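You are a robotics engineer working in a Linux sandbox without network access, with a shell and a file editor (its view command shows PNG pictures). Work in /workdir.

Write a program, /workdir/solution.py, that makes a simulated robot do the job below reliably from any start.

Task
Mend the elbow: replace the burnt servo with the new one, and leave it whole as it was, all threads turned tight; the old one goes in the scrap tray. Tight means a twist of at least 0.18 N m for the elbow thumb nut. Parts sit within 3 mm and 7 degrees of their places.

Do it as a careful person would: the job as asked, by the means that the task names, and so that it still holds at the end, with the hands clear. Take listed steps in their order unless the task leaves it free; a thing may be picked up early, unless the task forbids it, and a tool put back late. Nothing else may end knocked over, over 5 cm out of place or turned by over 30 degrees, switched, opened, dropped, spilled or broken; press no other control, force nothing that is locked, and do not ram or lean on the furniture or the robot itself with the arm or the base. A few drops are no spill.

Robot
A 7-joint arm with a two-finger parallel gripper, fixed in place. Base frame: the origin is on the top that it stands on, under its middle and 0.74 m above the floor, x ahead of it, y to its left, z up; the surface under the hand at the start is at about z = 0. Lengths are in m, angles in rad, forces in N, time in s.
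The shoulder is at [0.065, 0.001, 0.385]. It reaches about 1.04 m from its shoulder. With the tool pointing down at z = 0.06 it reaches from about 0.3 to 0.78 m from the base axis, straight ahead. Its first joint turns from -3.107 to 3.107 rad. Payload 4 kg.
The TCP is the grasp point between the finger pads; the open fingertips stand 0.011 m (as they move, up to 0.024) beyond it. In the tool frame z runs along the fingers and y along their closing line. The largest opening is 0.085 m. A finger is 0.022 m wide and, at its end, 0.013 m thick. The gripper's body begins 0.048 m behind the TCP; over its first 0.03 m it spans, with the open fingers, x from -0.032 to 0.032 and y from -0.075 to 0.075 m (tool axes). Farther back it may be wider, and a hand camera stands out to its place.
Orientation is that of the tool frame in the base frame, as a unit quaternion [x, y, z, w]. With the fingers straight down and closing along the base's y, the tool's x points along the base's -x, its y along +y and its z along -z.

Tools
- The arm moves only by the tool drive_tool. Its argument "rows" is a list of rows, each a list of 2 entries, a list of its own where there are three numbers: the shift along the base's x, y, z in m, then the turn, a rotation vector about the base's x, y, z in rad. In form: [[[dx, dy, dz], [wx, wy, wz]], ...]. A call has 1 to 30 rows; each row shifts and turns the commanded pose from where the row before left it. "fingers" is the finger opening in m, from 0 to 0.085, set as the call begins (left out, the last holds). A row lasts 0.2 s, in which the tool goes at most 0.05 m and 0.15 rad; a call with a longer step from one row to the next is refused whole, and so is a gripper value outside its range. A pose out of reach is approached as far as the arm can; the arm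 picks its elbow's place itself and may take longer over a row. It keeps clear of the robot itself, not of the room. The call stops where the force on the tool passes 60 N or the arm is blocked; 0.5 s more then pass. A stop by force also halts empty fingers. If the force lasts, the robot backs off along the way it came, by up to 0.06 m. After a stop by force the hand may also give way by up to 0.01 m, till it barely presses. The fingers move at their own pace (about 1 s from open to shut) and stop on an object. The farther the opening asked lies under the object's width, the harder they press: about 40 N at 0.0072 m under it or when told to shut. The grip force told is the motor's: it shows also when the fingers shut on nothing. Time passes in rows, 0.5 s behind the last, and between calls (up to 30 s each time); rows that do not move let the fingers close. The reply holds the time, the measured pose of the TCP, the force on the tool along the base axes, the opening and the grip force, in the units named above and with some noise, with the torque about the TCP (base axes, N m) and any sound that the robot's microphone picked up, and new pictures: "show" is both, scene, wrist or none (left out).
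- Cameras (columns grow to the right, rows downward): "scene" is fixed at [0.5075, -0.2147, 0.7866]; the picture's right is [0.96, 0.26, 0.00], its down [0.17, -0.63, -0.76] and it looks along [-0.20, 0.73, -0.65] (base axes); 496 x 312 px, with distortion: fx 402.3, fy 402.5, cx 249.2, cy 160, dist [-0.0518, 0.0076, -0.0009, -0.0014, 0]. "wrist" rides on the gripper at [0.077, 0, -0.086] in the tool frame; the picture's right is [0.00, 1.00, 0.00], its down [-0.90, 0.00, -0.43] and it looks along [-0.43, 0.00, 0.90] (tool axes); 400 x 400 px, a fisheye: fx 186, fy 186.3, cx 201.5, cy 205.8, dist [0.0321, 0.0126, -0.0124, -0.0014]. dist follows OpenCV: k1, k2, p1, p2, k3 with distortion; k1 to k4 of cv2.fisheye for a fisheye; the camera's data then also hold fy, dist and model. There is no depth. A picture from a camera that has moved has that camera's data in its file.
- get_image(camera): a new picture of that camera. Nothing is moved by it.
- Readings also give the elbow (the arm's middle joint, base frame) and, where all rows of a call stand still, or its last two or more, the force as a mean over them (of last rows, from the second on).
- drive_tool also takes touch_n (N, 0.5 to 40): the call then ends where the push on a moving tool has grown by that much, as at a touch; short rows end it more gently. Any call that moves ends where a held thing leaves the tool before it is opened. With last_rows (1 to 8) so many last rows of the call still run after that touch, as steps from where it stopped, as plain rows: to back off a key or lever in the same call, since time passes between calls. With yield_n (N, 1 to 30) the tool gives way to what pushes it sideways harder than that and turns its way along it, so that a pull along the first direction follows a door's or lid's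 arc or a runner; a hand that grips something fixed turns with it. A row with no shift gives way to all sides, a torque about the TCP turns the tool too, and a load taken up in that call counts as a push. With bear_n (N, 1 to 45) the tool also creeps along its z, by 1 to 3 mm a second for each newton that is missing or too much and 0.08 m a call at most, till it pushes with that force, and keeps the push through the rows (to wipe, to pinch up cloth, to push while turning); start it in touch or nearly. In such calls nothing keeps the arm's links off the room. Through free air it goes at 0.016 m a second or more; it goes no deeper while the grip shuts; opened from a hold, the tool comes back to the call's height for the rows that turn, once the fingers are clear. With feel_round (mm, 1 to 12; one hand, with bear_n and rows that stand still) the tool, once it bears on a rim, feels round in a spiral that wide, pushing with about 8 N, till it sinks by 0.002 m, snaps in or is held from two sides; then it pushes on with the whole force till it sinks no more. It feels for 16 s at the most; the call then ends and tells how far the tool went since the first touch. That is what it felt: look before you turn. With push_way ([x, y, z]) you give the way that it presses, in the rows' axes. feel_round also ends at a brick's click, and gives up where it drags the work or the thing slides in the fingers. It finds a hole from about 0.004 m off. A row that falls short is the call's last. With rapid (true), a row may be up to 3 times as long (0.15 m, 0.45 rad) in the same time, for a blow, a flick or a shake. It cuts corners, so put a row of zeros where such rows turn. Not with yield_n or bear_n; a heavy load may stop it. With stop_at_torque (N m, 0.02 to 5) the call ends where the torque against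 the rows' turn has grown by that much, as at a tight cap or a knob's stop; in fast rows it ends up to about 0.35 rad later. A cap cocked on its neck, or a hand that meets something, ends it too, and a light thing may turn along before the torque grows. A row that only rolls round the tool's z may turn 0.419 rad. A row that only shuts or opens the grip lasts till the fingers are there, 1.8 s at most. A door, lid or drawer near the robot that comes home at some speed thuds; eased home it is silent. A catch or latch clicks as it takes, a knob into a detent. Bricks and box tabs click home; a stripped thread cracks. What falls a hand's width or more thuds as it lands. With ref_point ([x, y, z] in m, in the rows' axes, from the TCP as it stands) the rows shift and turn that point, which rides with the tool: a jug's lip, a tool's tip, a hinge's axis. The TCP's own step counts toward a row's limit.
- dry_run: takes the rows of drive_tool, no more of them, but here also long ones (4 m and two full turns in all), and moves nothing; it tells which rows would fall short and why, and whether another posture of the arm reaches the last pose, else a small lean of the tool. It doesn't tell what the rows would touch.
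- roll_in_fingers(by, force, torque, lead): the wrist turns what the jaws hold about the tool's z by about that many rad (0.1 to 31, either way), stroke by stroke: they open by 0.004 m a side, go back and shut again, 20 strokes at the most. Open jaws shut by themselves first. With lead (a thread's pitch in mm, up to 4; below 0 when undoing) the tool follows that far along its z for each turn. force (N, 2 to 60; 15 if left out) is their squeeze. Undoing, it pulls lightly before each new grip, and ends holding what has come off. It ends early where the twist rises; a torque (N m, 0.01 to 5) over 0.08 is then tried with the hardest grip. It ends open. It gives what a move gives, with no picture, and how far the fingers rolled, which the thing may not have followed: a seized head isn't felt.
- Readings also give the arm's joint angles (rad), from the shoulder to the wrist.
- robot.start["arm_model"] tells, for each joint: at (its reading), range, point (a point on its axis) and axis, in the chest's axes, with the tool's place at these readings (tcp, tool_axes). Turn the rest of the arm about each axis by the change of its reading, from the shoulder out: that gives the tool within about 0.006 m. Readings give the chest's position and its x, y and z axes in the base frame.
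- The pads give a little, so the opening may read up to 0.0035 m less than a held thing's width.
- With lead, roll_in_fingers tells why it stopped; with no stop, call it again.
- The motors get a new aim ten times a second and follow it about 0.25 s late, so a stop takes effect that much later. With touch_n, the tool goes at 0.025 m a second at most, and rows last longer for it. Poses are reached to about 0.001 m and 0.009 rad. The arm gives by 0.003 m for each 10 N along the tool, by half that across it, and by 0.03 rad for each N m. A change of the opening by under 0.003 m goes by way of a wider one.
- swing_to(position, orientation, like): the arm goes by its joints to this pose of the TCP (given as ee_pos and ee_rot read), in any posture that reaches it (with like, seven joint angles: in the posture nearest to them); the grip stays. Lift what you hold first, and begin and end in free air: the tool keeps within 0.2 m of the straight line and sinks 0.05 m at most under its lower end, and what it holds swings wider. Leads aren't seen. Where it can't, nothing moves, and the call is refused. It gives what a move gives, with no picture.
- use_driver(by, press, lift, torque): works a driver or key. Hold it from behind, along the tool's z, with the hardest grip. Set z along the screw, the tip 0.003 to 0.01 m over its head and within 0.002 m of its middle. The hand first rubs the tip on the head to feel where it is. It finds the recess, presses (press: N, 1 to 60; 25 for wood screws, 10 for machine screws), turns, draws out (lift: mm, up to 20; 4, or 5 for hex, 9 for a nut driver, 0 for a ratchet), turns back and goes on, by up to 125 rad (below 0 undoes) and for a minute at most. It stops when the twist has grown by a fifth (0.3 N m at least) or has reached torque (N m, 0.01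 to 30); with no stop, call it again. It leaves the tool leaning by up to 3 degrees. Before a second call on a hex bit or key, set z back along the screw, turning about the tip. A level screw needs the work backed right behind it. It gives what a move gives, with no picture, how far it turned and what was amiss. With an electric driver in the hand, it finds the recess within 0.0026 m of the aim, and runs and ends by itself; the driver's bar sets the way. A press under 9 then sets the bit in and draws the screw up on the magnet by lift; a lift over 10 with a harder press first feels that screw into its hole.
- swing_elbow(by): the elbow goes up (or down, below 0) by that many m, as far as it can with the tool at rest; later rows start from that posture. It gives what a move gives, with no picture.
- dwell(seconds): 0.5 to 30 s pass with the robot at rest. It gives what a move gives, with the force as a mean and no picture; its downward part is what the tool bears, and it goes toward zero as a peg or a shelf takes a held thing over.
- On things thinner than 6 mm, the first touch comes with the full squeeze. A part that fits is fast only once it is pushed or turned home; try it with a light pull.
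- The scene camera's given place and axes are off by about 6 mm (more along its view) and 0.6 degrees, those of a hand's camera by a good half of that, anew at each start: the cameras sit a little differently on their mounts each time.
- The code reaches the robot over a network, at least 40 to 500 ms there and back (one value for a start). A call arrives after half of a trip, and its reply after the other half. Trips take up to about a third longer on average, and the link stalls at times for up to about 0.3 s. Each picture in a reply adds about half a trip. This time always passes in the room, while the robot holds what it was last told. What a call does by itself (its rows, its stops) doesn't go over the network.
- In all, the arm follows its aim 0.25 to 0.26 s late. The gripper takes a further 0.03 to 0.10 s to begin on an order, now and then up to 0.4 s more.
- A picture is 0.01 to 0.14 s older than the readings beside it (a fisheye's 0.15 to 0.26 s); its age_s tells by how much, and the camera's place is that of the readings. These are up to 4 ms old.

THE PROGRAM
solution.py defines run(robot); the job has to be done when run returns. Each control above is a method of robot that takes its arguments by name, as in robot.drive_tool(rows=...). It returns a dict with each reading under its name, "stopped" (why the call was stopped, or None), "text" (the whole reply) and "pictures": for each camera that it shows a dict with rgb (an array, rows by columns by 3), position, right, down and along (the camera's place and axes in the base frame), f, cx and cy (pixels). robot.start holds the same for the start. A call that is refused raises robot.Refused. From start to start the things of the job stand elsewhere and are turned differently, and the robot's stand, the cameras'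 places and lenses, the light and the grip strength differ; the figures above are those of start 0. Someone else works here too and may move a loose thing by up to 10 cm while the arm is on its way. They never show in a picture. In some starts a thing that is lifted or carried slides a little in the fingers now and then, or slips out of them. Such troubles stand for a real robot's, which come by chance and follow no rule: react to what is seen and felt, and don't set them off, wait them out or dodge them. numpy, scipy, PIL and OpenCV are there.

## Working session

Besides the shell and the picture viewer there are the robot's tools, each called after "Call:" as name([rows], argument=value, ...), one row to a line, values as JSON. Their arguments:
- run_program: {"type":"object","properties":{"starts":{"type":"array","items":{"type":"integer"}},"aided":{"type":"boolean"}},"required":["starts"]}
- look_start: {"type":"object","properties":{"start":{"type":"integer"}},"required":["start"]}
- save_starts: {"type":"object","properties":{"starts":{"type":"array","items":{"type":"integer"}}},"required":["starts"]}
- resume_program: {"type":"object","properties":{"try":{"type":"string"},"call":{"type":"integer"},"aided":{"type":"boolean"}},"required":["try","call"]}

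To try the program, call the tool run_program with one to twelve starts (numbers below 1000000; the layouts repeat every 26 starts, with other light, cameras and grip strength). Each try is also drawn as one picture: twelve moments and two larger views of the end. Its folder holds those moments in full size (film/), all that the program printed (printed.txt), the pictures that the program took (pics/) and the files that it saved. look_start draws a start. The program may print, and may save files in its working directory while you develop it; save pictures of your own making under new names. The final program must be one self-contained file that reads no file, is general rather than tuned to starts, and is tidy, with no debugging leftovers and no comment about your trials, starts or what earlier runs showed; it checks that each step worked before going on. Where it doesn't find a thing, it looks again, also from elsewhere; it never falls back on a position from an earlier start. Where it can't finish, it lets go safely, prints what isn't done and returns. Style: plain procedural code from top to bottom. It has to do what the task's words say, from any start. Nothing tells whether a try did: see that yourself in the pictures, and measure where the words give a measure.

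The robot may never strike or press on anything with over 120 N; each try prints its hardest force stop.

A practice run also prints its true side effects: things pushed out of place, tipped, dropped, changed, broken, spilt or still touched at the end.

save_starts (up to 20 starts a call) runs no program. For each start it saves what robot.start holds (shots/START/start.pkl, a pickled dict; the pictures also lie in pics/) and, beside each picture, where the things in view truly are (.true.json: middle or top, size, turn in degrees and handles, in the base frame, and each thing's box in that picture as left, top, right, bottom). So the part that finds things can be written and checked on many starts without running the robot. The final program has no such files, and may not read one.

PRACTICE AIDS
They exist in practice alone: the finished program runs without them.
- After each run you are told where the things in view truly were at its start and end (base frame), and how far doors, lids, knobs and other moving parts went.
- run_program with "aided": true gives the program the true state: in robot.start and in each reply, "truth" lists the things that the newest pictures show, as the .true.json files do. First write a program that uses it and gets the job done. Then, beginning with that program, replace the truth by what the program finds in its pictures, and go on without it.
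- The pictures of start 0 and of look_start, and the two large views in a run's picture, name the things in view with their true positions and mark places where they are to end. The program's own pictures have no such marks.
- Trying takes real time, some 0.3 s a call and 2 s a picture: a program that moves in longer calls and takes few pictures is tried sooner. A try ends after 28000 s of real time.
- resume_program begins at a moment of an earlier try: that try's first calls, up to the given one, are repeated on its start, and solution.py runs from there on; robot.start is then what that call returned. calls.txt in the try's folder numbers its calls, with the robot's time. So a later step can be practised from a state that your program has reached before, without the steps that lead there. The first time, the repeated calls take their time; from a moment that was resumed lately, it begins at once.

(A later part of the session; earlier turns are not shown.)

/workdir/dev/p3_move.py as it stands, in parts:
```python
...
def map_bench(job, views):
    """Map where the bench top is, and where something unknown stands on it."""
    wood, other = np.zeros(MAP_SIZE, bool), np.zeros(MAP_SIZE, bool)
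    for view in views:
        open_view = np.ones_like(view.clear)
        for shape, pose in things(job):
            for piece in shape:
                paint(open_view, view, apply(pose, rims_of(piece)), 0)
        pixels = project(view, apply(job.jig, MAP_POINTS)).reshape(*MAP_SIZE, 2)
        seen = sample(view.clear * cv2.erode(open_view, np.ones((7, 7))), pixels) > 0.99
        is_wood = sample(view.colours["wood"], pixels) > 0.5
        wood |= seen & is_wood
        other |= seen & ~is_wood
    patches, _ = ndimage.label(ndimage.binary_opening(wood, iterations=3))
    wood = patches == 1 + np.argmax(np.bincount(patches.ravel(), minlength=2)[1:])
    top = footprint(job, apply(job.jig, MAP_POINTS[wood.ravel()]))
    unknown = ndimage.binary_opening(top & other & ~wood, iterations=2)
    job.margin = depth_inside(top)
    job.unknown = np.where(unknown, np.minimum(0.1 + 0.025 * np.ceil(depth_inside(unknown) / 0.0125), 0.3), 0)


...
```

```bash
cd /workdir && cat dev/p5_job.py dev/wrap.py dev/build.sh
```

```text
# ---------------------------------------------------------------- choosing grips and places

SLACK = 0.017
TRIES = 8


def seat_tool(job, part, grip):
    """The tool's pose that puts a part, held so, on its seat; a nut may be turned any way."""
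    turns = np.arange(0, 2 * PI, PI / 12) if part.screwed else [0]
    return min((seat_of(job, part) @ frame(yaw=yaw) @ inverse(grip) for yaw in turns), key=lambda t: abs(twist(t)))


def suits_seat(job, part, grip, width, room):
    """Whether the hand, holding the part so, can bring it to its seat and open there."""
    tool = seat_tool(job, part, grip)
    return (abs(twist(tool)) < MOST_TWIST and tool[2, 2] < -0.99
            and clearance(job, room, tool, points_on(hand_shape(width + SLACK / 2)))[0] > 0)


def grip_options(job, part):
    """The ways to grip a part where it is, best first: its pose in the tool frame and the width."""
    room, options = room_among(job, things(job, but=part)), []
    for (yaw, width), pitch in product(part.grips, (0, -0.3, 0.3)):
        height = part.rise - PAD + 0.011 * abs(pitch)
        tool = within_reach(part.pose @ pointing_down(z=height, yaw=yaw, pitch=pitch) @ frame(z=-PAD))
        grip = inverse(tool) @ part.pose
        gap = clearance(job, room, tool, points_on(hand_shape(width + SLACK)))[0]
        cost = 30 * max(0.02 - gap, 0) + 2 * (gap < 0.002) + 2 * abs(pitch) + 4 * abs(grip[1, 2])
        cost += 0.1 * abs(twist(tool)) + 0.1 * abs(twist(seat_tool(job, part, grip)))
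        cost += 0 if suits_seat(job, part, grip, width, room) else 1
        if abs(twist(tool)) < MOST_TWIST:
            options.append((cost, grip, width))
    return [option[1:] for option in sorted(options, key=lambda option: option[0])]


def free_spot(job, part, hold):
    """A pose on the bare bench, near the jig, where the part can be set down and taken up again."""
    grip, width = hold
    known = things(job, but=part)
    known += [(other.shape, other.spot) for other in job.parts if other is not part and other.spot is not None]
    new_servo = job.parts[-1]
    if part is not new_servo and not on_seat(job, new_servo, 0.01):
        known.append(([solid(disc(45), 0, 44)], new_servo.pose))
    room = room_among(job, known)
    yaw, usual = part.grips[0]
    points = np.vstack([points_on(part.shape), apply(inverse(grip), points_on(hand_shape(width + SLACK))),
                        apply(pointing_down(z=part.rise, yaw=yaw), points_on(hand_shape(usual + SLACK)[:-1]))])
    places = grid(np.arange(-0.45, 0.45, 0.01), np.arange(-0.3, 0.3, 0.01), [0])
    spots = job.jig @ spread(places, yaws(np.arange(4) * PI / 2))
    tools = spots @ inverse(grip)
    rim = at_height(part.shape[0].outline[::4], 0) @ spots[:, :3, :3].transpose(0, 2, 1) + spots[:, None, :3, 3]
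    margin = job.margin[cells_of(job, rim)[:2]].min(1)
    usable = (margin > 0.015) & (radius(tools) > 0.29) & (radius(tools) < 0.71) & (abs(twist(tools)) < 2.4)
    spots, tools, margin = spots[usable], tools[usable], margin[usable]
    gap = np.concatenate([clearance(job, room, some, points) for some in np.array_split(spots, 10)])
    cost = np.linalg.norm(spots[:, :3, 3] - job.jig[:3, 3], axis=1) + 0.02 * abs(twist(tools))
    cost += 20 * np.maximum(0.022 - gap, 0) + 8 * np.maximum(0.045 - margin, 0) + 3 * np.maximum(0.35 - radius(tools), 0)
    for k in np.argsort(cost)[:200:10]:
        if gap[k] > 0.004 and can_reach(job, tools[k]):
            return spots[k]
    raise RuntimeError(f"there is no room on the bench for the {part.name}")


# ---------------------------------------------------------------- handling parts

def holds(job):
    return abs(job.reply["gripper_width"] - job.width + 0.001) < 0.004


def fit_in_hand(job, view, grip, leeway):
    pose, share, _ = fit([view], job.held.shape, view.tool @ grip, leeway, axes=view.tool @ frame(z=PAD))
    return inverse(view.tool) @ pose, share


def watch(job):
    """Measure how the held part lies in the fingers. False if it has slid, or is gone."""
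    if not holds(job):
        return False
    view, before = look(job), job.grip
    sag = 0.04 if len(job.held.shape[0].outline) > 100 else 0.008
    job.grip, share = fit_in_hand(job, view, before, [0.0003, 0.001, 0.002, 0.015, sag, 0.05])
    shifts = grid([-0.007, 0, 0.007], [0], [-0.009, -0.003, 0.003, 0.009])
    slid, best = max((fit_in_hand(job, view, frame(*shift) @ before, [0.003, 0.001, 0.003, 0.015, 0.06, 0.05])
                      for shift in shifts), key=lambda result: result[1])
    if best > share + 0.15:
        job.grip = slid
    return max(share, best) > 0.45 and distance(job.grip, before) < 0.003


def let_go(job):
    """Open the fingers and draw the hand back from the part."""
    part, job.held = job.held, None
    part.pose = tool_pose(job.reply) @ job.grip
    set_fingers(job, job.width + SLACK)
    move(job, job.aim @ frame(z=-0.05), step=0.012)


def note_loss(job):
    """The held part has left the fingers: find where it has come to rest."""
    part, job.held = job.held, None
    part.pose = tool_pose(job.reply) @ job.grip
    rise(job, max(job.aim[2, 3], 0.16))
    set_fingers(job, 0.07)
    find(job, part)


def roll(job, **how):
    take_reply(job, job.robot.roll_in_fingers(**how))
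    return job.reply["text"]


def unscrew(job):
    """Turn the nut between the fingers off its stud; False if it isn't held in the end."""
    return any("come off" in roll(job, by=-31, force=25, torque=0.6, lead=-1) for _ in range(5))


def tighten(job):
    """Run the nut down its stud; False if the twist never rises to the torque."""
    return any("rose to the torque" in roll(job, by=31, force=15, torque=0.3, lead=1) for _ in range(5))


def close_in(job, part):
    """Bring the open fingers round the part, looking at it on the way. False if it is no longer there."""
    for job.grip, job.width in grip_options(job, part):
        if can_reach(job, part.pose @ inverse(job.grip)):
            break
    else:
        raise RuntimeError(f"the {part.name} is out of the hand's reach")
    set_fingers(job, job.width + SLACK)
    views = []
    for height in (0.06, 0):
        was, tool = part.pose, raised(part.pose @ inverse(job.grip), height)
        if height:
            arrived = travel(job, tool)
        else:
            arrived = move(job, raised(tool, 0.035)) and move(job, tool, step=0.004, touch_n=4)
            arrived = arrived or distance(job.aim, tool) < 0.003
        views.append(look(job))
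        seen = confirm(job, part, views[-1:]) or height > 0 and search(job, part, views)
        if not (arrived and seen and distance(was, part.pose) < (0.015 if height else 0.004)
                and angle(was, part.pose) < 0.3):
            rise(job, tool[2, 3] + 0.06)
            if not seen:
                find(job, part)
            return False
    return confirm(job, part, views)


def pick_up(job, part):
    """Grip the part, unscrewing it if need be, and lift it clear. False if it isn't held in the end."""
    if not close_in(job, part):
        return False
    job.grip = inverse(tool_pose(job.reply)) @ part.pose
    if part.screwed and on_seat(job, part, part.lead) and not unscrew(job):
        rise(job, job.aim[2, 3] + 0.06)
        return False
    set_fingers(job, 0)
    job.held = part
    if not holds(job):
        let_go(job)
        return False
    job.grip, _ = fit_in_hand(job, look(job), job.grip, [0.0003, 0.0015, 0.003 if part.screwed else 0.001, 0.02, 0.01, 0.08])
    if not move(job, raised(job.aim, part.lead + 0.008), step=0.003, touch_n=15) and holds(job):
        raise RuntimeError(f"the {part.name} doesn't come free")
    return True


def put_down(job):
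    """Set the held part down on the bare bench, and see where it stands."""
    part = job.held
    for _ in range(TRIES):
        if not holds(job):
            return note_loss(job)
        if part.spot is None or abs(twist(part.spot @ inverse(job.grip))) > MOST_TWIST:
            part.spot = free_spot(job, part, (job.grip, job.width))
        if not travel(job, raised(part.spot @ inverse(job.grip), 0.025)):
            part.spot = None if holds(job) else part.spot
            continue
        watch(job)
        if not holds(job):
            continue
        tool = part.spot @ inverse(job.grip)
        move(job, raised(tool, -0.012), step=0.002, touch_n=2.5)
        if holds(job) and job.aim[2, 3] < tool[2, 3] + 0.012:
            let_go(job)
            spot, part.spot = part.spot, None
            views = [look(job)]
            return confirm(job, part, views, spot) or search(job, part, views) or find(job, part)
        if holds(job):
            job.unknown[footprint(job, apply(part.spot, points_on(part.shape)))] = 0.1
            part.spot = None
    raise RuntimeError(f"the {part.name} can't be set down")


def insert(job):
    """Lower the held part onto its seat. False if it has slid in the fingers or doesn't go in."""
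    part = job.held
    rest = 0.0072 if part.screwed else 0.002
    room = room_among(job, things(job))
    if not (suits_seat(job, part, job.grip, job.width, room)
            and travel(job, raised(seat_tool(job, part, job.grip), part.lead + 0.012))):
        return False
    for _ in range(2):
        if not watch(job):
            return False
        tool = seat_tool(job, part, job.grip)
        if not move_exactly(job, raised(tool, part.lead + 0.003)):
            return False
        move(job, raised(tool, -0.004), step=0.001, touch_n=4)
        if holds(job) and job.aim[2, 3] > tool[2, 3] + rest:
            take_reply(job, job.robot.drive_tool(rows=[STILL] * 3, bear_n=8, feel_round=3, push_way=[0, 0, -1]))
            move(job, raised(job.aim, tool[2, 3] - 0.004 - job.aim[2, 3]), step=0.001, touch_n=4)
        if not holds(job):
            return False
        if job.aim[2, 3] < tool[2, 3] + rest:
            return True
        move(job, raised(job.aim, tool[2, 3] + part.lead + 0.012 - job.aim[2, 3]), step=0.003, touch_n=15)
    return False


# ---------------------------------------------------------------- the steps of the job

def take_off(job, part):
    """Take a part off the jig and leave it on the bench."""
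    for _ in range(TRIES):
        if pick_up(job, part):
            put_down(job)
        if cells_of(job, part.pose[:3, 3])[2] < 0.005:
            return
    raise RuntimeError(f"the {part.name} doesn't come off")


def in_tray(job, part):
    return np.all(np.abs(apply(inverse(job.tray), part.pose[:3, 3])) < [0.06, 0.045, 0.02])


def tray_tool(job):
    """The tool's pose that sets the held part in the middle of the tray, the fingers along its long side."""
    tools = [job.tray @ frame(z=0.004, yaw=yaw) @ inverse(job.grip) for yaw in np.arange(4) * PI / 2]
    tools = [tool for tool in tools if abs(tool[:3, 1] @ job.tray[:3, 0]) > 0.7]
    return within_reach(min(tools, key=lambda tool: abs(twist(tool))), job.grip[:3, 3])


def lay_in_tray(job):
    """Set the held part down in the tray, after seeing from close by that the tray still stands there."""
    part = job.held
    for _ in range(TRIES):
        was = job.tray
        arrived = travel(job, raised(tray_tool(job), 0.07))
        if not holds(job):
            return note_loss(job)
        if not sight_tray(job, [look(job)]):
            find_tray(job)
        elif arrived and distance(was, job.tray) < 0.02:
            tool = tray_tool(job)
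            move(job, raised(tool, 0.05))
            move(job, raised(tool, -0.015), step=0.003, touch_n=2.5)
            if job.aim[2, 3] < tool[2, 3] + 0.02:
                let_go(job)
                views = [look(job)]
                return sight_tray(job, views) and search(job, part, views)
    raise RuntimeError("the scrap tray can't be reached")


def scrap(job, part):
    """Take the burnt servo out and leave it in the tray."""
    for _ in range(TRIES):
        if pick_up(job, part):
            lay_in_tray(job)
        if in_tray(job, part):
            return
    raise RuntimeError(f"the {part.name} doesn't get into the tray")


def put_on(job, part):
    """Take a part from the bench and fit it; a nut is turned tight."""
    for _ in range(TRIES):
        if not pick_up(job, part):
            continue
        if not insert(job):
            put_down(job)
            continue
        tight = not part.screwed or tighten(job)
        let_go(job)
        views = [look(job)]
        if not (confirm(job, part, views, seat_of(job, part)) or confirm(job, part, views)):
            find(job, part)
        if tight and on_seat(job, part, 0.002):
            return
    raise RuntimeError(f"the {part.name} doesn't go onto its seat")


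def stand_back(job):
    """Leave the hand open and empty, well over the bench."""
    if job.held and holds(job):
        try:
            put_down(job)
        except (RuntimeError, job.robot.Refused):
            move(job, raised(job.aim, -job.aim[2, 3]), step=0.004, touch_n=3)
    if job.held:
        let_go(job)
    rise(job, 0.25)


def run(robot):
    job = SimpleNamespace(robot=robot, parts=new_parts(), mount=np.zeros(6), jig=None, tray=None, held=None)
    take_reply(job, robot.start)
    *nuts, bridge, forearm, horn, burnt_servo, new_servo = job.parts
    steps = [("survey the bench", survey)]
    steps += [(f"take off the {part.name}", take_off, part) for part in (*nuts, bridge, forearm, horn)]
    steps += [("put the burnt servo in the scrap tray", scrap, burnt_servo)]
    steps += [(f"fit the {part.name}", put_on, part) for part in (new_servo, horn, forearm, bridge, *nuts)]
    try:
        while steps:
            _, action, *part = steps[0]
            action(job, *part)
            steps.pop(0)
        print("Done: the new servo is in, both nuts are tight, and the burnt servo is in the tray.")
    except (RuntimeError, robot.Refused) as trouble:
        print(f"Stopped, as {trouble}. Not done: {'; '.join(step[0] for step in steps)}.")
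    stand_back(job)


# ================================================================ dev wrapper
import pickle as _pk, time as _tm, traceback as _tb
np.set_printoptions(suppress=True, linewidth=250)
_L = SimpleNamespace(f=None, n=0, depth=0, job=None, truth={}, pics=0)
def _log(*a):
    print("  " * _L.depth + " ".join(str(x) for x in a), file=_L.f, flush=True)
def _rel(T):
    if T is None: return None
    if _L.job is not None and _L.job.jig is not None: T = inverse(_L.job.jig) @ T
    return "(%.1f %.1f %.1f y%.1f t%.1f)" % (*(T[:3, 3] * 1000), np.degrees(yaw_of(T)), np.degrees(np.arccos(min(1, abs(T[2, 2])))))
class _Proxy:
    def __init__(s, r): s.r, s.start, s.Refused = r, r.start, r.Refused
    def __getattr__(s, name):
        def call(**k):
            r = getattr(s.r, name)(**k); _L.n += 1
            if name == "dry_run":
                if "fall short" in r["text"]: _log("#%d dry" % _L.n, r["text"][:200].replace("\n", " "))
                return r
            skip = ("t:", "ee_", "contact_f", "wrist_t", "gripper_w", "grip_f", "joint a", "elbow:", "chest", "joints allow", "stopped", "stops so", "truth")
            ex = " | ".join(l for l in r["text"].split("\n") if not l.startswith(skip))
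            o = {a: (round(b, 4) if isinstance(b, float) else b) for a, b in k.items() if a != "rows"}
            _log("#%d t%.0f" % (_L.n, r["t"]), name[:5], len(k.get("rows", [])), o or "", _rel(tool_pose(r)), "F", r["contact_force"], "w%.1f" % (r["gripper_width"] * 1000), "q7 %.2f el %.2f" % (r["joint angles"][6], r["elbow"][2]), "STOP " + r["stopped"][:70] if r["stopped"] else "", ex[:260] if "show" not in k else "")
            if r.get("pictures"):
                j = _L.job
                _pk.dump({**r, "_state": dict(mount=j.mount, jig=j.jig, tray=j.tray, held=j.held and j.held.name, grip=getattr(j, "grip", None), poses={p.name: p.pose for p in j.parts})}, open("c%03d.pkl" % _L.n, "wb"))
                _L.truth = r.get("truth", [])
            return r
        return call
def _true(part):
    key = "nut" if part.screwed else part.name
    c = [t for t in _L.truth if key in t["name"] and "centre" in t]
    if not c: return ""
    off = {"horn": (0, 0, -.01), "forearm": (-.015, 0, -.012), "bridge": (0, 0, -.005), "nut": (0, 0, -.0075)}.get(key, (0, 0, -.022))
    ref = part.pose if part.pose is not None and part is not _L.job.held else tool_pose(_L.job.reply)
    t = min(c, key=lambda t: np.linalg.norm(np.array(t["centre"]) - ref[:3, 3]))
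    return "TRUE " + _rel(frame(*t["centre"], np.radians(t["yaw"])) @ frame(*off)) + " tilt %d" % t["tilt"]
def _trace(name, enter=True):
    fn = globals()[name]
    def g(job, *a, **k):
        _L.job = job
        part = a[0] if a and hasattr(a[0], "name") else job.held
        if enter: _log(">", name, part.name if part else ""); _L.depth += 1
        t0 = _tm.process_time(); _L.shares = []
        try: res = fn(job, *a, **k)
        finally: _L.depth -= enter
        if name in ("confirm", "search", "find"): _log("<", name, part.name, res, _rel(part.pose), _true(part), "shares", _L.shares)
        elif name in ("watch", "pick_up"): _log("<", name, res, "grip", np.round(job.grip[:3, 3] * 1000, 1), np.round(np.degrees(job.grip[:2, 2]), 1), _rel(tool_pose(job.reply) @ job.grip), _true(part) if name == "watch" else "", "shares", _L.shares[:1], max(_L.shares[1:] or [0]))
        elif name == "free_spot": _log("<", name, part.name, _rel(res))
        elif name == "calibrate": _log("<", name, res, _L.shares, np.round(job.mount * 1000, 1), np.round(job.jig[:3, 3] * 1000, 1), np.round(np.degrees(yaw_of(job.jig)), 1))
        elif name == "sight_tray": _log("<", name, res, _rel(job.tray), _L.shares)
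        elif name == "insert": _log("<", name, res, _rel(tool_pose(job.reply) @ job.grip))
        elif name == "survey": _pk.dump({k: v for k, v in vars(job).items() if k != "robot"}, open("survey.pkl", "wb"))
        return res
    globals()[name] = g
for _n in ("survey", "take_off", "scrap", "put_on", "pick_up", "put_down", "insert", "find", "find_tray", "note_loss", "lay_in_tray", "stand_back"): _trace(_n)
for _n in ("confirm", "search", "watch", "free_spot", "calibrate", "sight_tray"): _trace(_n, False)
_fit = fit
def fit(*a, **k):
    r = _fit(*a, **k); _L.shares = getattr(_L, "shares", []) + [round(float(r[1]), 2)]; return r
_run = run
def run(robot):
    _L.f = open("log.txt", "w")
    try: _run(_Proxy(robot))
    except Exception: _log(_tb.format_exc()); print(_tb.format_exc()[-700:])
    print("calls", _L.n, "cpu %.0f" % _tm.process_time())
#!/bin/bash
# build.sh [dev] [extra.py]
cd /workdir; cat dev/p[0-9]_*.py > solution.py
if [ "$1" = dev ]; then [ -n "$2" ] && cat $2 >> solution.py; cat dev/wrap.py >> solution.py; fi
python3 -c "import ast;ast.parse(open('solution.py').read())" && wc -l solution.py
```

```bash
cd /workdir && python3 - <<'E'
s=open('dev/p3_move.py').read()
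s=s.replace("""    unknown = ndimage.binary_opening(top & other & ~wood, iterations=2)
""","""    unknown = ndimage.binary_opening(top & other & ~wood, iterations=2)
    unknown = ndimage.binary_fill_holes(ndimage.binary_closing(unknown, iterations=8))
""")
open('dev/p3_move.py','w').write(s)
E
dev/build.sh dev; cat dev/tools.py dev/all.py; ls runs
```

```text
1226 solution.py
import pickle, glob, json, os, sys, time
np.set_printoptions(suppress=True, linewidth=200)
def load(f): return pickle.load(open(f, "rb"))
def sheet(ims, cols, out="pics/t.png"):
    ims = list(ims)
    while len(ims) % cols: ims.append(ims[0] * 0)
    cv2.imwrite(out, np.vstack([np.hstack(ims[i:i + cols]) for i in range(0, len(ims), cols)])[..., ::-1].astype(np.uint8))
def overlay(view, things, centre, half=45, size=400, others=(), mount=None, draw=True):
    k = size / (2 * half)
    c = project(view, np.array(centre, float), mount)
    M = np.array([[k, 0, -(c[0] - half) * k], [0, k, -(c[1] - half) * k]])
    im = cv2.warpAffine(view.lens["rgb"], M, (size, size), flags=cv2.INTER_CUBIC)
    for shape, pose in things if draw else []:
        P = apply(pose, edges_of(shape)[0])
        P = P[~hidden(P, camera_pose(view, mount)[:3, 3], [*things, *others])]
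        for u in project(view, P, mount):
            u = (u - c + half) * k
            cv2.circle(im, (int(u[0] * 16), int(u[1] * 16)), 14, (0, 255, 0), -1, cv2.LINE_AA, 4)
    return im
def ortho(view, T, z, xr, yr, res, grid=0.005):
    X, Y = np.meshgrid(np.arange(xr[0], xr[1], res), np.arange(yr[1], yr[0], -res))
    uv = project(view, apply(T, np.stack([X, Y, X * 0 + z], -1))).astype(np.float32)
    im = cv2.remap(view.lens["rgb"], uv[..., 0], uv[..., 1], cv2.INTER_CUBIC)
    if grid:
        for x in np.arange(np.ceil(xr[0] / grid) * grid, xr[1], grid):
            for y in np.arange(np.ceil(yr[0] / grid) * grid, yr[1], grid):
                big = abs(x / grid / 4 - round(x / grid / 4)) < 1e-6 and abs(y / grid / 4 - round(y / grid / 4)) < 1e-6
                cv2.circle(im, (int(round((x - xr[0]) / res)), int(round((yr[1] - y) / res))), 2 if big else 1, (0, 0, 255) if big else (0, 200, 0), -1)
    return im

def tpose(t, name=None):
    """truth -> pose of my part frame"""
    n = t["name"]; yaw = np.radians(t["yaw"])
    if "top" in t: return frame(*t["top"][:2], 0, yaw)
    T = frame(*t["centre"], yaw)
    off = {"horn": (0, 0, -.01), "servo": (0, 0, -.022), "forearm": (-.015, 0, -.012), "bridge": (0, 0, -.005), "nut": (0, 0, -.0075), "leaflet": (0,0,0), "flange": (0,0,0)}
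    for k, o in off.items():
        if k in n: return T @ frame(*o)
    return T
SH = {"horn": HORN, "servo": SERVO, "forearm": FOREARM, "bridge": BRIDGE, "nut": NUT, "scrap": TRAY}
def shape_of(n):
    for k, v in SH.items():
        if k in n: return v
def classes(v):
    C={'wood':(90,70,30),'white':(255,255,255),'grey':(120,160,120),'dark':(120,0,160),'orange':(255,150,0),'red':(255,0,0),'blue':(0,80,255)}
    im=np.zeros(v.rgb.shape)
    for k,c in C.items():
        a=v.colours[k][...,None]*(0.5 if k=='grey' else 1); im=im*(1-a)+a*np.array(c)
    return (im*v.clear[...,None]).astype(np.uint8)
ELB = JIG + shifted(SERVO,-.011,0,.022)+shifted(HORN,0,0,.059)+shifted(FOREARM,.05,0,.071)+shifted(BRIDGE,0,0,.084)+shifted(NUT,0,.05,.094)+shifted(NUT,0,-.05,.094)
def err(T, G, sym=2*PI):
    d=(inverse(G)@T); return np.round(np.r_[d[:3,3]*1000, np.degrees((yaw_of(d)+sym/2)%sym-sym/2)],1)
def tru(r,name):
    return [t for t in r if name in t['name']]
import glob as _g
for _f in sorted(_g.glob('/workdir/dev/p[0-9]_*.py')) + ['/workdir/dev/tools.py']: exec(compile(open(_f).read(), _f, 'exec'))
002_start1
004_start6
005_start6
006_start6
007_start6
008_start6
009_start6
010_start6
011_start6
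012_start0
012_start14
012_start15
012_start17
012_start2
012_start5
013_start11
013_start13
013_start16
013_start18
013_start21
013_start24
013_start26
013_start8
```

Call:
run_program(starts=[6,5], aided=true)

```text
start 6: the program ran to its end; ended at 1430 s after 389 calls; force stops 0; side effects: none; picture: runs/014_start6/film.png
truly, at the start (base frame, m): new servo middle [0.501, -0.275, 0.022], turned 76.0 degrees; forearm link middle [0.535, -0.146, 0.083], turned 0.0 degrees; bearing bridge middle [0.47, -0.146, 0.089], turned 0.0 degrees; elbow thumb nut middle [0.47, -0.196, 0.102], turned 0.0 degrees; elbow thumb nut middle [0.47, -0.096, 0.102], turned 0.0 degrees; burnt servo middle [0.459, -0.146, 0.044], turned 0.0 degrees; scrap top [0.758, -0.041, 0.004], turned -31.0 degrees; elbow leaflet middle [0.452, 0.191, 0.133], turned 4.0 degrees
truly, at the end (base frame, m): new servo middle [0.459, -0.146, 0.044], turned 0.0 degrees; forearm link middle [0.535, -0.146, 0.083], turned 0.0 degrees; bearing bridge middle [0.47, -0.146, 0.089], turned 0.0 degrees; elbow thumb nut middle [0.47, -0.196, 0.102], turned 171.0 degrees; elbow thumb nut middle [0.47, -0.096, 0.102], turned 148.0 degrees; burnt servo middle [0.753, -0.039, 0.026], turned 149.0 degrees; scrap top [0.758, -0.041, 0.004], turned -31.0 degrees; elbow leaflet middle [0.452, 0.191, 0.133], turned 4.0 degrees; scrap tray middle [0.758, -0.041, 0.018], turned -31.0 degrees
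Done: the new servo is in, both nuts are tight, and the burnt servo is in the tray.
calls 389 cpu 51

start 5: the program ran to its end; ended at 1560 s after 464 calls; force stops 0; side effects: none; picture: runs/014_start5/film.png
truly, at the start (base frame, m): new servo middle [0.035, -0.314, 0.022], turned -17.0 degrees; forearm link middle [0.204, -0.552, 0.083], turned -45.0 degrees; bearing bridge middle [0.158, -0.506, 0.089], turned -45.0 degrees; elbow thumb nut middle [0.123, -0.542, 0.102], turned -45.0 degrees; elbow thumb nut middle [0.194, -0.471, 0.102], turned -45.0 degrees; burnt servo middle [0.151, -0.499, 0.044], turned -45.0 degrees; scrap top [0.456, -0.726, 0.004], turned -32.0 degrees; elbow leaflet middle [0.329, -0.295, 0.133], turned -26.0 degrees
truly, at the end (base frame, m): new servo middle [0.15, -0.499, 0.044], turned -45.0 degrees; forearm link middle [0.204, -0.552, 0.083], turned -45.0 degrees; bearing bridge middle [0.158, -0.507, 0.089], turned -45.0 degrees; elbow thumb nut middle [0.123, -0.542, 0.102], turned -95.0 degrees; elbow thumb nut middle [0.194, -0.471, 0.102], turned -92.0 degrees; burnt servo middle [0.453, -0.712, 0.026], turned -22.0 degrees; scrap top [0.456, -0.726, 0.004], turned -32.0 degrees; elbow leaflet middle [0.329, -0.295, 0.133], turned -26.0 degrees; scrap tray middle [0.456, -0.726, 0.018], turned -32.0 degrees
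Done: the new servo is in, both nuts are tight, and the burnt servo is in the tray.
calls 464 cpu 64
```

View /workdir/runs/014_start6/film.png

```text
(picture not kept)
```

```bash
cd /workdir; grep -v '#' runs/014_start6/log.txt | cut -c1-220 | head -230
```

```text
> survey 
  < calibrate True [0.81] [ 1.3 -1.   4.1 -2.7 -1.2 -0.6] [ 469.6 -145.9    0.1] -0.1
  < calibrate True [0.83] [ 0.9 -0.7  5.4 -1.2  0.2 -3.7] [ 469.6 -145.7    0.1] 0.1
  < sight_tray True (284.5 103.1 0.0 y148.9 t0.1) [0.71]
  < confirm new servo True (31.5 -129.8 -0.0 y75.7 t0.1) TRUE (31.2 -129.4 -0.2 y75.9 t0.1) tilt 0 shares [0.66]
  < search new servo True (31.5 -129.8 -0.0 y75.7 t0.1) TRUE (31.2 -129.4 -0.2 y75.9 t0.1) tilt 0 shares [0.66]
  < free_spot bridge (70.0 130.0 0.0 y90.0 t0.0)
  < free_spot forearm (-140.0 -130.0 0.0 y-0.0 t0.0)
  < free_spot horn (-60.0 140.0 -0.0 y-0.0 t0.0)
  < free_spot front nut (120.0 -130.0 0.0 y-0.0 t0.0)
  < free_spot back nut (0.0 180.0 0.0 y-90.0 t0.0)
> take_off front nut
  > pick_up front nut
    < confirm front nut True (0.0 -49.7 94.4 y-0.0 t0.1) TRUE (0.4 -50.4 94.4 y-0.1 t0.1) tilt 0 shares [0.77]
    < confirm front nut True (0.2 -49.9 94.4 y-0.0 t0.0) TRUE (0.4 -50.4 94.4 y-0.1 t0.1) tilt 0 shares [0.66]
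    < confirm front nut True (0.2 -49.8 94.5 y-0.0 t0.1) TRUE (0.4 -50.4 94.4 y-0.1 t0.1) tilt 0 shares [0.72]
  < pick_up True grip [ 0.6  0.6 28.2] [-0.1 -0.2] (-0.3 -50.0 123.6 y-170.4 t0.4)  shares [0.72] 0.73
  > put_down front nut
    < watch True grip [ 0.5 -0.4 27.7] [-0.1 -0.1] (121.3 -126.9 26.1 y0.1 t0.1) TRUE (121.2 -127.6 25.2 y178.9 t0.1) tilt 0 shares [0.74] 0.78
    < confirm front nut True (120.5 -129.4 0.0 y-0.0 t0.0) TRUE (121.2 -129.5 0.2 y178.9 t0.1) tilt 0 shares [0.94]
> take_off back nut
  > pick_up back nut
    < confirm back nut True (0.1 49.9 94.3 y-0.0 t0.0) TRUE (0.5 49.6 94.5 y-0.1 t0.1) tilt 0 shares [0.84]
    < confirm back nut True (0.3 50.2 94.7 y-0.0 t0.0) TRUE (0.5 49.6 94.5 y-0.1 t0.1) tilt 0 shares [0.67]
    < confirm back nut True (0.4 50.1 94.9 y-0.0 t0.1) TRUE (0.5 49.6 94.5 y-0.1 t0.1) tilt 0 shares [0.77]
  < pick_up True grip [ 1.5  0.5 24.7] [-0.2  0. ] (0.1 50.4 126.1 y-160.1 t0.9)  shares [0.77] 0.75
  > put_down back nut
    < watch True grip [ 1.4  0.7 24.4] [-0.2  0. ] (0.4 180.1 26.4 y-90.1 t0.2) TRUE (0.7 181.6 24.6 y89.9 t0.1) tilt 1 shares [0.87] 0.89
    < confirm back nut True (0.2 181.8 0.0 y-90.0 t0.0) TRUE (0.7 181.7 0.6 y89.9 t0.1) tilt 0 shares [0.93]
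> take_off bridge
  > pick_up bridge
    < confirm bridge True (-0.2 -0.4 84.0 y-0.0 t0.1) TRUE (0.4 -0.4 83.9 y-0.1 t0.1) tilt 0 shares [0.91]
    < confirm bridge True (-0.1 -0.2 84.3 y0.0 t0.3) TRUE (0.4 -0.4 83.9 y-0.1 t0.1) tilt 0 shares [0.81]
    < confirm bridge True (-0.1 -0.4 84.3 y-0.0 t0.4) TRUE (0.4 -0.4 83.9 y-0.1 t0.1) tilt 0 shares [0.86]
  < pick_up True grip [-0.2  0.8 26.1] [ 0.2 -0.1] (-0.2 -0.4 110.8 y0.1 t0.4)  shares [0.86] 0.72
  > put_down bridge
    < watch True grip [-0.4 -0.5 25.5] [-0.3  0.1] (70.1 131.3 25.0 y89.6 t0.5) TRUE (70.6 130.5 24.0 y89.9 t0.1) tilt 0 shares [0.82] 0.85
    < confirm bridge True (68.7 130.5 0.0 y89.7 t0.0) TRUE (69.6 129.5 0.0 y89.9 t0.1) tilt 0 shares [0.93]
> take_off forearm
  > pick_up forearm
    < confirm forearm True (49.9 0.4 70.8 y-0.2 t0.1) TRUE (50.4 -0.5 70.9 y-0.1 t0.1) tilt 0 shares [0.95]
    < confirm forearm True (49.7 0.4 71.1 y-0.2 t0.2) TRUE (50.4 -0.5 70.9 y-0.1 t0.1) tilt 0 shares [0.87]
    < confirm forearm True (49.8 0.4 71.0 y-0.2 t0.3) TRUE (50.4 -0.5 70.9 y-0.1 t0.1) tilt 0 shares [0.91]
  < pick_up True grip [-0.8 -0.6 25.8] [-0.1  0.1] (49.8 1.0 87.6 y-0.3 t0.3)  shares [0.91] 0.85
  > put_down forearm
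    < watch True grip [-0.8 -0.4 25.9] [-0.2  0.1] (-139.6 -130.2 25.5 y0.4 t0.4) TRUE (-138.8 -130.1 25.9 y-0.1 t0.1) tilt 0 shares [0.86] 0.87
    < confirm forearm True (-139.3 -130.3 0.0 y0.4 t0.0) TRUE (-137.8 -131.4 -0.1 y0.9 t0.1) tilt 0 shares [0.95]
> take_off horn
  > pick_up horn
    < confirm horn True (0.0 0.1 59.5 y-0.1 t0.0) TRUE (0.4 0.6 58.9 y-0.1 t0.1) tilt 0 shares [0.8]
    < confirm horn True (-0.3 0.2 59.5 y-0.6 t0.1) TRUE (0.4 0.6 58.9 y-0.1 t0.1) tilt 0 shares [0.85]
    < confirm horn True (-0.3 0.3 59.4 y-1.2 t0.1) TRUE (0.4 0.6 58.9 y-0.1 t0.1) tilt 0 shares [0.82]
  < pick_up True grip [-0.1  0.5 26.2] [ 0.  -0.2] (-0.6 -0.5 73.8 y-1.3 t0.2)  shares [0.82] 0.83
  > put_down horn
    < watch True grip [-0.2  0.5 25.8] [ 0.1 -0.4] (-60.0 139.8 24.5 y-0.3 t0.2) TRUE (-59.4 139.7 24.1 y1.9 t0.1) tilt 0 shares [0.8] 0.81
    < confirm horn True (-59.8 138.9 0.0 y2.6 t0.0) TRUE (-59.4 138.7 0.1 y1.9 t0.1) tilt 0 shares [0.86]
> scrap burnt servo
  > pick_up burnt servo
    < confirm burnt servo True (-11.1 0.1 21.7 y-0.4 t0.1) TRUE (-10.6 -0.4 21.9 y-0.1 t0.1) tilt 0 shares [0.89]
    < confirm burnt servo True (-11.1 0.3 21.7 y-0.3 t0.5) TRUE (-10.6 -0.4 21.9 y-0.1 t0.1) tilt 0 shares [0.85]
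    < confirm burnt servo True (-11.1 0.0 21.8 y-0.4 t0.6) TRUE (-10.6 -0.4 21.9 y-0.1 t0.1) tilt 0 shares [0.86]
  < pick_up True grip [ 0.3  0.4 42.7] [-0.4  0.2] (-12.0 0.3 42.9 y0.3 t0.5)  shares [0.86] 0.67
  > lay_in_tray burnt servo
    < sight_tray True (285.5 105.7 0.0 y148.8 t0.1) [0.46]
    < sight_tray True (285.3 105.7 -0.0 y149.0 t0.1) [0.49]
    < confirm burnt servo True (283.2 106.4 4.0 y148.9 t0.1) TRUE (283.6 106.2 3.8 y148.9 t0.1) tilt 0 shares [0.8]
    < search burnt servo True (283.2 106.4 4.0 y148.9 t0.1) TRUE (283.6 106.2 3.8 y148.9 t0.1) tilt 0 shares [0.8]
> put_on new servo
  > pick_up new servo
    < confirm new servo True (31.3 -129.3 -0.0 y76.2 t0.1) TRUE (31.2 -129.4 -0.2 y75.9 t0.1) tilt 0 shares [0.9]
    < confirm new servo True (30.8 -129.2 0.0 y75.7 t0.1) TRUE (31.2 -129.4 -0.2 y75.9 t0.1) tilt 0 shares [0.82]
    < confirm new servo True (31.0 -129.2 0.0 y75.8 t0.1) TRUE (31.2 -129.4 -0.2 y75.9 t0.1) tilt 0 shares [0.8]
  < pick_up True grip [-0.8 -0.5 41.6] [0.1 0.1] (30.1 -127.9 22.4 y76.1 t0.1)  shares [0.8] 0.83
  > insert new servo
    < watch True grip [-1.2  0.  42.1] [0.3 0.2] (-12.0 1.1 47.6 y0.4 t0.3) TRUE (-11.6 -0.4 47.9 y-0.1 t0.1) tilt 0 shares [0.85] 0.69
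  < insert True (-11.0 0.6 21.8 y0.3 t0.4)
  < confirm new servo True (-11.0 -0.0 21.1 y0.2 t0.2) TRUE (-10.6 -0.4 21.9 y-0.1 t0.1) tilt 0 shares [0.83]
> put_on horn
  > pick_up horn
    < confirm horn True (-59.7 139.1 0.0 y1.2 t0.0) TRUE (-59.4 138.7 0.1 y1.9 t0.1) tilt 0 shares [0.88]
    < confirm horn True (-59.8 139.2 0.0 y1.7 t0.0) TRUE (-59.4 138.7 0.1 y1.9 t0.1) tilt 0 shares [0.89]
    < confirm horn True (-59.8 139.2 0.0 y1.5 t0.0) TRUE (-59.4 138.7 0.1 y1.9 t0.1) tilt 0 shares [0.85]
  < pick_up True grip [-1.4 -0.4 25.4] [ 0.4 -0.1] (-60.6 138.1 15.8 y2.3 t0.3)  shares [0.85] 0.8
  > insert horn
    < watch True grip [-1.3 -0.4 25.7] [ 0.5 -0.2] (1.3 -0.3 78.0 y0.2 t0.1) TRUE (1.4 -0.4 77.9 y-0.1 t0.1) tilt 0 shares [0.8] 0.78
    < watch True grip [-1.4 -0.7 23.2] [ 0.4 -0.3] (-14.7 1.0 80.8 y2.9 t1.0) TRUE (-15.6 0.6 78.0 y2.9 t0.1) tilt 21 shares [0.52] 0.6
  < insert False (-2.4 -0.2 70.6 y0.2 t0.1)
  > put_down horn
    < free_spot horn (-60.0 140.0 -0.0 y-0.0 t0.0)
    < watch True grip [-1.4 -0.5 22.2] [ 0.4 -0.3] (-60.5 140.4 26.2 y-0.2 t0.3) TRUE (-61.4 139.7 23.1 y-0.1 t0.1) tilt 20 shares [0.47] 0.51
    < confirm horn True (-59.8 140.5 0.0 y0.2 t0.0) TRUE (-59.4 139.7 0.1 y0.9 t0.1) tilt 0 shares [0.88]
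  > pick_up horn
    < confirm horn True (-59.5 140.5 0.0 y0.6 t0.0) TRUE (-59.4 139.7 0.1 y0.9 t0.1) tilt 0 shares [0.9]
    < confirm horn True (-59.7 140.8 0.0 y0.2 t0.0) TRUE (-59.4 139.7 0.1 y0.9 t0.1) tilt 0 shares [0.82]
    < confirm horn True (-59.6 140.6 0.0 y0.6 t0.0) TRUE (-59.4 139.7 0.1 y0.9 t0.1) tilt 0 shares [0.83]
  < pick_up True grip [-0.1 -0.5 25.8] [ 0.2 -0.1] (-60.2 140.9 14.6 y0.3 t0.3)  shares [0.83] 0.79
  > insert horn
    < watch True grip [ 0.  -0.6 26. ] [ 0.2 -0.3] (-0.8 0.1 78.4 y0.7 t0.5) TRUE (-0.6 -0.4 78.9 y0.9 t0.1) tilt 0 shares [0.74] 0.78
    < watch True grip [ 0.  -0.3 26. ] [ 0.3 -0.4] (6.0 -0.1 76.9 y0.3 t0.3) TRUE (6.4 -0.4 76.9 y-0.1 t0.1) tilt 1 shares [0.73] 0.78
  < insert False (7.4 7.5 77.6 y1.8 t0.3)
  > put_down horn
    < free_spot horn (-60.0 130.0 0.0 y-0.0 t0.0)
    < watch True grip [ 0.  -0.6 25.5] [ 0.3 -0.4] (-60.9 131.3 25.8 y0.6 t0.1) TRUE (-60.4 130.7 25.1 y-0.1 t0.1) tilt 2 shares [0.78] 0.79
    < confirm horn True (-60.9 130.6 0.0 y-0.4 t0.0) TRUE (-60.4 130.8 0.1 y-1.1 t0.1) tilt 0 shares [0.85]
  > pick_up horn
    < confirm horn True (-61.0 130.7 0.0 y-0.5 t0.0) TRUE (-60.4 130.8 0.1 y-1.1 t0.1) tilt 0 shares [0.89]
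    < confirm horn True (-60.9 130.9 0.0 y-0.7 t0.0) TRUE (-60.4 130.8 0.1 y-1.1 t0.1) tilt 0 shares [0.81]
    < confirm horn True (-60.9 130.7 0.0 y-0.7 t0.0) TRUE (-60.4 130.8 0.1 y-1.1 t0.1) tilt 0 shares [0.85]
  < pick_up True grip [-0.  -0.9 25.8] [ 0.1 -0. ] (-61.5 131.2 15.0 y-1.5 t0.3)  shares [0.85] 0.76
  > insert horn
    < watch True grip [ 0.1 -0.7 25.9] [ 0.  -0.1] (-0.3 -2.2 79.1 y-0.0 t0.4) TRUE (0.4 -2.4 78.9 y0.9 t0.1) tilt 0 shares [0.8] 0.81
    < watch True grip [ 0.1 -0.7 25.6] [ 0.  -0.2] (1.4 -6.7 77.3 y4.9 t1.0) TRUE (1.4 -7.4 76.9 y4.9 t0.1) tilt 1 shares [0.81] 0.85
  < insert True (13.3 -2.8 56.9 y3.3 t1.1)
  < confirm horn False (13.3 -2.8 56.9 y3.3 t1.1) TRUE (52.4 -1.4 11.9 y-7.1 t0.1) tilt 0 shares [0.28]
  < confirm horn False (13.3 -2.8 56.9 y3.3 t1.1) TRUE (52.4 -1.4 11.9 y-7.1 t0.1) tilt 0 shares [0.27]
  > find horn
    < confirm horn False (13.3 -2.8 56.9 y3.3 t1.1) TRUE (52.4 -1.4 11.9 y-7.1 t0.1) tilt 0 shares [0.3]
    < confirm horn True (52.5 -1.7 12.0 y5.9 t0.1) TRUE (52.4 -1.4 11.9 y-7.1 t0.1) tilt 0 shares [0.75]
    < search horn True (52.5 -1.7 12.0 y5.9 t0.1) TRUE (52.4 -1.4 11.9 y-7.1 t0.1) tilt 0 shares [0.75]
  < find horn None (52.5 -1.7 12.0 y5.9 t0.1) TRUE (52.4 -1.4 11.9 y-7.1 t0.1) tilt 0 shares [0.75]
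  > pick_up horn
    < confirm horn True (52.5 -1.2 12.0 y1.0 t0.1) TRUE (52.4 -1.4 11.9 y-7.1 t0.1) tilt 0 shares [0.74]
    < confirm horn True (52.2 -1.5 12.0 y-5.7 t0.1) TRUE (52.4 -1.4 11.9 y-7.1 t0.1) tilt 0 shares [0.84]
    < confirm horn True (52.3 -1.4 12.0 y-7.5 t0.1) TRUE (52.4 -1.4 11.9 y-7.1 t0.1) tilt 0 shares [0.8]
  < pick_up True grip [-0.5 -0.6 26.5] [0.3 0. ] (52.5 -0.3 26.8 y-7.4 t0.1)  shares [0.8] 0.82
  > insert horn
    < watch True grip [-0.4 -0.5 26.5] [0.2 0. ] (-1.3 -0.2 78.6 y0.4 t0.2) TRUE (-0.6 -0.4 78.9 y-0.1 t0.1) tilt 0 shares [0.84] 0.81
  < insert True (-1.0 -0.3 59.0 y3.3 t0.5)
  < confirm horn True (-0.1 -0.0 60.6 y1.2 t0.2) TRUE (-0.6 -0.4 58.9 y2.9 t0.1) tilt 0 shares [0.7]
> put_on forearm
  > pick_up forearm
    < confirm forearm True (-138.9 -130.5 0.0 y0.4 t0.0) TRUE (-137.8 -131.4 -0.1 y0.9 t0.1) tilt 0 shares [0.97]
    < confirm forearm True (-139.1 -130.4 0.0 y0.4 t0.0) TRUE (-137.8 -131.4 -0.1 y0.9 t0.1) tilt 0 shares [0.95]
    < confirm forearm True (-139.0 -130.4 0.0 y0.4 t0.0) TRUE (-137.8 -131.4 -0.1 y0.9 t0.1) tilt 0 shares [0.96]
  < pick_up True grip [-0.6 -0.5 24.9] [0.1 0.2] (-138.4 -131.2 17.9 y0.5 t0.3)  shares [0.96] 0.96
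  > insert forearm
    < watch True grip [-0.7 -0.6 24.5] [0.1 0.1] (52.1 -0.8 91.8 y-0.2 t0.3) TRUE (52.4 -1.5 91.9 y-0.1 t0.1) tilt 0 shares [0.92] 0.92
  < insert True (49.7 0.4 71.2 y0.4 t0.2)
  < confirm forearm True (49.7 0.3 70.9 y0.3 t0.2) TRUE (50.4 -0.5 70.9 y-0.1 t0.1) tilt 0 shares [0.93]
> put_on bridge
  > pick_up bridge
    < confirm bridge True (68.4 130.3 -0.0 y89.7 t0.0) TRUE (69.6 129.5 0.0 y89.9 t0.1) tilt 0 shares [0.95]
    < confirm bridge True (68.8 130.5 -0.0 y89.6 t0.0) TRUE (69.6 129.5 0.0 y89.9 t0.1) tilt 0 shares [0.94]
    < confirm bridge True (68.7 130.4 -0.0 y89.6 t0.0) TRUE (69.6 129.5 0.0 y89.9 t0.1) tilt 0 shares [0.92]
  < pick_up True grip [-0.  -0.5 26. ] [-0.2 -0.3] (68.9 130.2 27.3 y89.1 t0.1)  shares [0.92] 0.91
  > insert bridge
    < watch True grip [ 0.1  0.4 26. ] [-0.2 -0.2] (-0.6 0.2 115.1 y0.1 t0.3) TRUE (-0.5 -0.5 114.9 y-0.1 t0.1) tilt 0 shares [0.85] 0.84
  < insert True (-0.2 -0.1 84.4 y0.3 t0.3)
  < confirm bridge True (-0.3 -0.5 83.9 y0.3 t0.2) TRUE (0.4 -0.4 83.9 y-0.1 t0.1) tilt 0 shares [0.9]
> put_on front nut
  > pick_up front nut
    < confirm front nut True (120.2 -129.2 0.0 y-0.0 t0.0) TRUE (121.2 -129.5 0.2 y178.9 t0.1) tilt 0 shares [0.97]
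    < confirm front nut True (120.6 -129.3 0.0 y-0.0 t0.0) TRUE (121.2 -129.5 0.2 y178.9 t0.1) tilt 0 shares [0.78]
    < confirm front nut True (120.4 -129.3 0.0 y-0.0 t0.0) TRUE (121.2 -129.5 0.2 y178.9 t0.1) tilt 0 shares [0.86]
  < pick_up True grip [ 0.8  0.1 26.6] [-0.1  0.2] (120.6 -130.3 16.9 y-0.2 t0.1)  shares [0.86] 0.82
  > insert front nut
    < watch True grip [ 0.8 -0.  26.4] [-0.   0.2] (-1.0 -49.8 115.5 y14.8 t0.2) TRUE (-0.6 -50.5 115.4 y-166.1 t0.1) tilt 0 shares [0.7] 0.74
  < insert True (-0.1 -50.1 100.7 y14.8 t0.2)
  < confirm front nut True (0.0 -49.8 94.0 y0.0 t0.1) TRUE (0.4 -50.4 94.4 y170.9 t0.1) tilt 0 shares [0.79]
> put_on back nut
  > pick_up back nut
    < confirm back nut True (0.2 181.9 0.0 y-90.0 t0.0) TRUE (0.7 181.7 0.6 y89.9 t0.1) tilt 0 shares [0.93]
    < confirm back nut True (0.1 181.9 0.0 y-90.0 t0.0) TRUE (0.7 181.7 0.6 y89.9 t0.1) tilt 0 shares [0.86]
    < confirm back nut True (0.1 181.9 -0.0 y-90.0 t0.0) TRUE (0.7 181.7 0.6 y89.9 t0.1) tilt 0 shares [0.89]
  < pick_up True grip [-0.7  0.7 26.3] [ 0.  -0.2] (-0.2 181.8 16.8 y-90.1 t0.1)  shares [0.89] 0.79
  > insert back nut
    < watch True grip [-0.7 -0.1 25.8] [ 0.  -0.1] (0.9 51.7 116.0 y-15.1 t0.0) TRUE (1.5 51.5 115.5 y164.9 t0.1) tilt 1 shares [0.78] 0.8
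  < insert True (0.2 50.1 100.8 y-14.6 t0.0)
  < confirm back nut True (-0.2 50.2 94.3 y-0.0 t0.1) TRUE (0.5 49.6 94.5 y147.9 t0.1) tilt 0 shares [0.82]
> stand_back 
```

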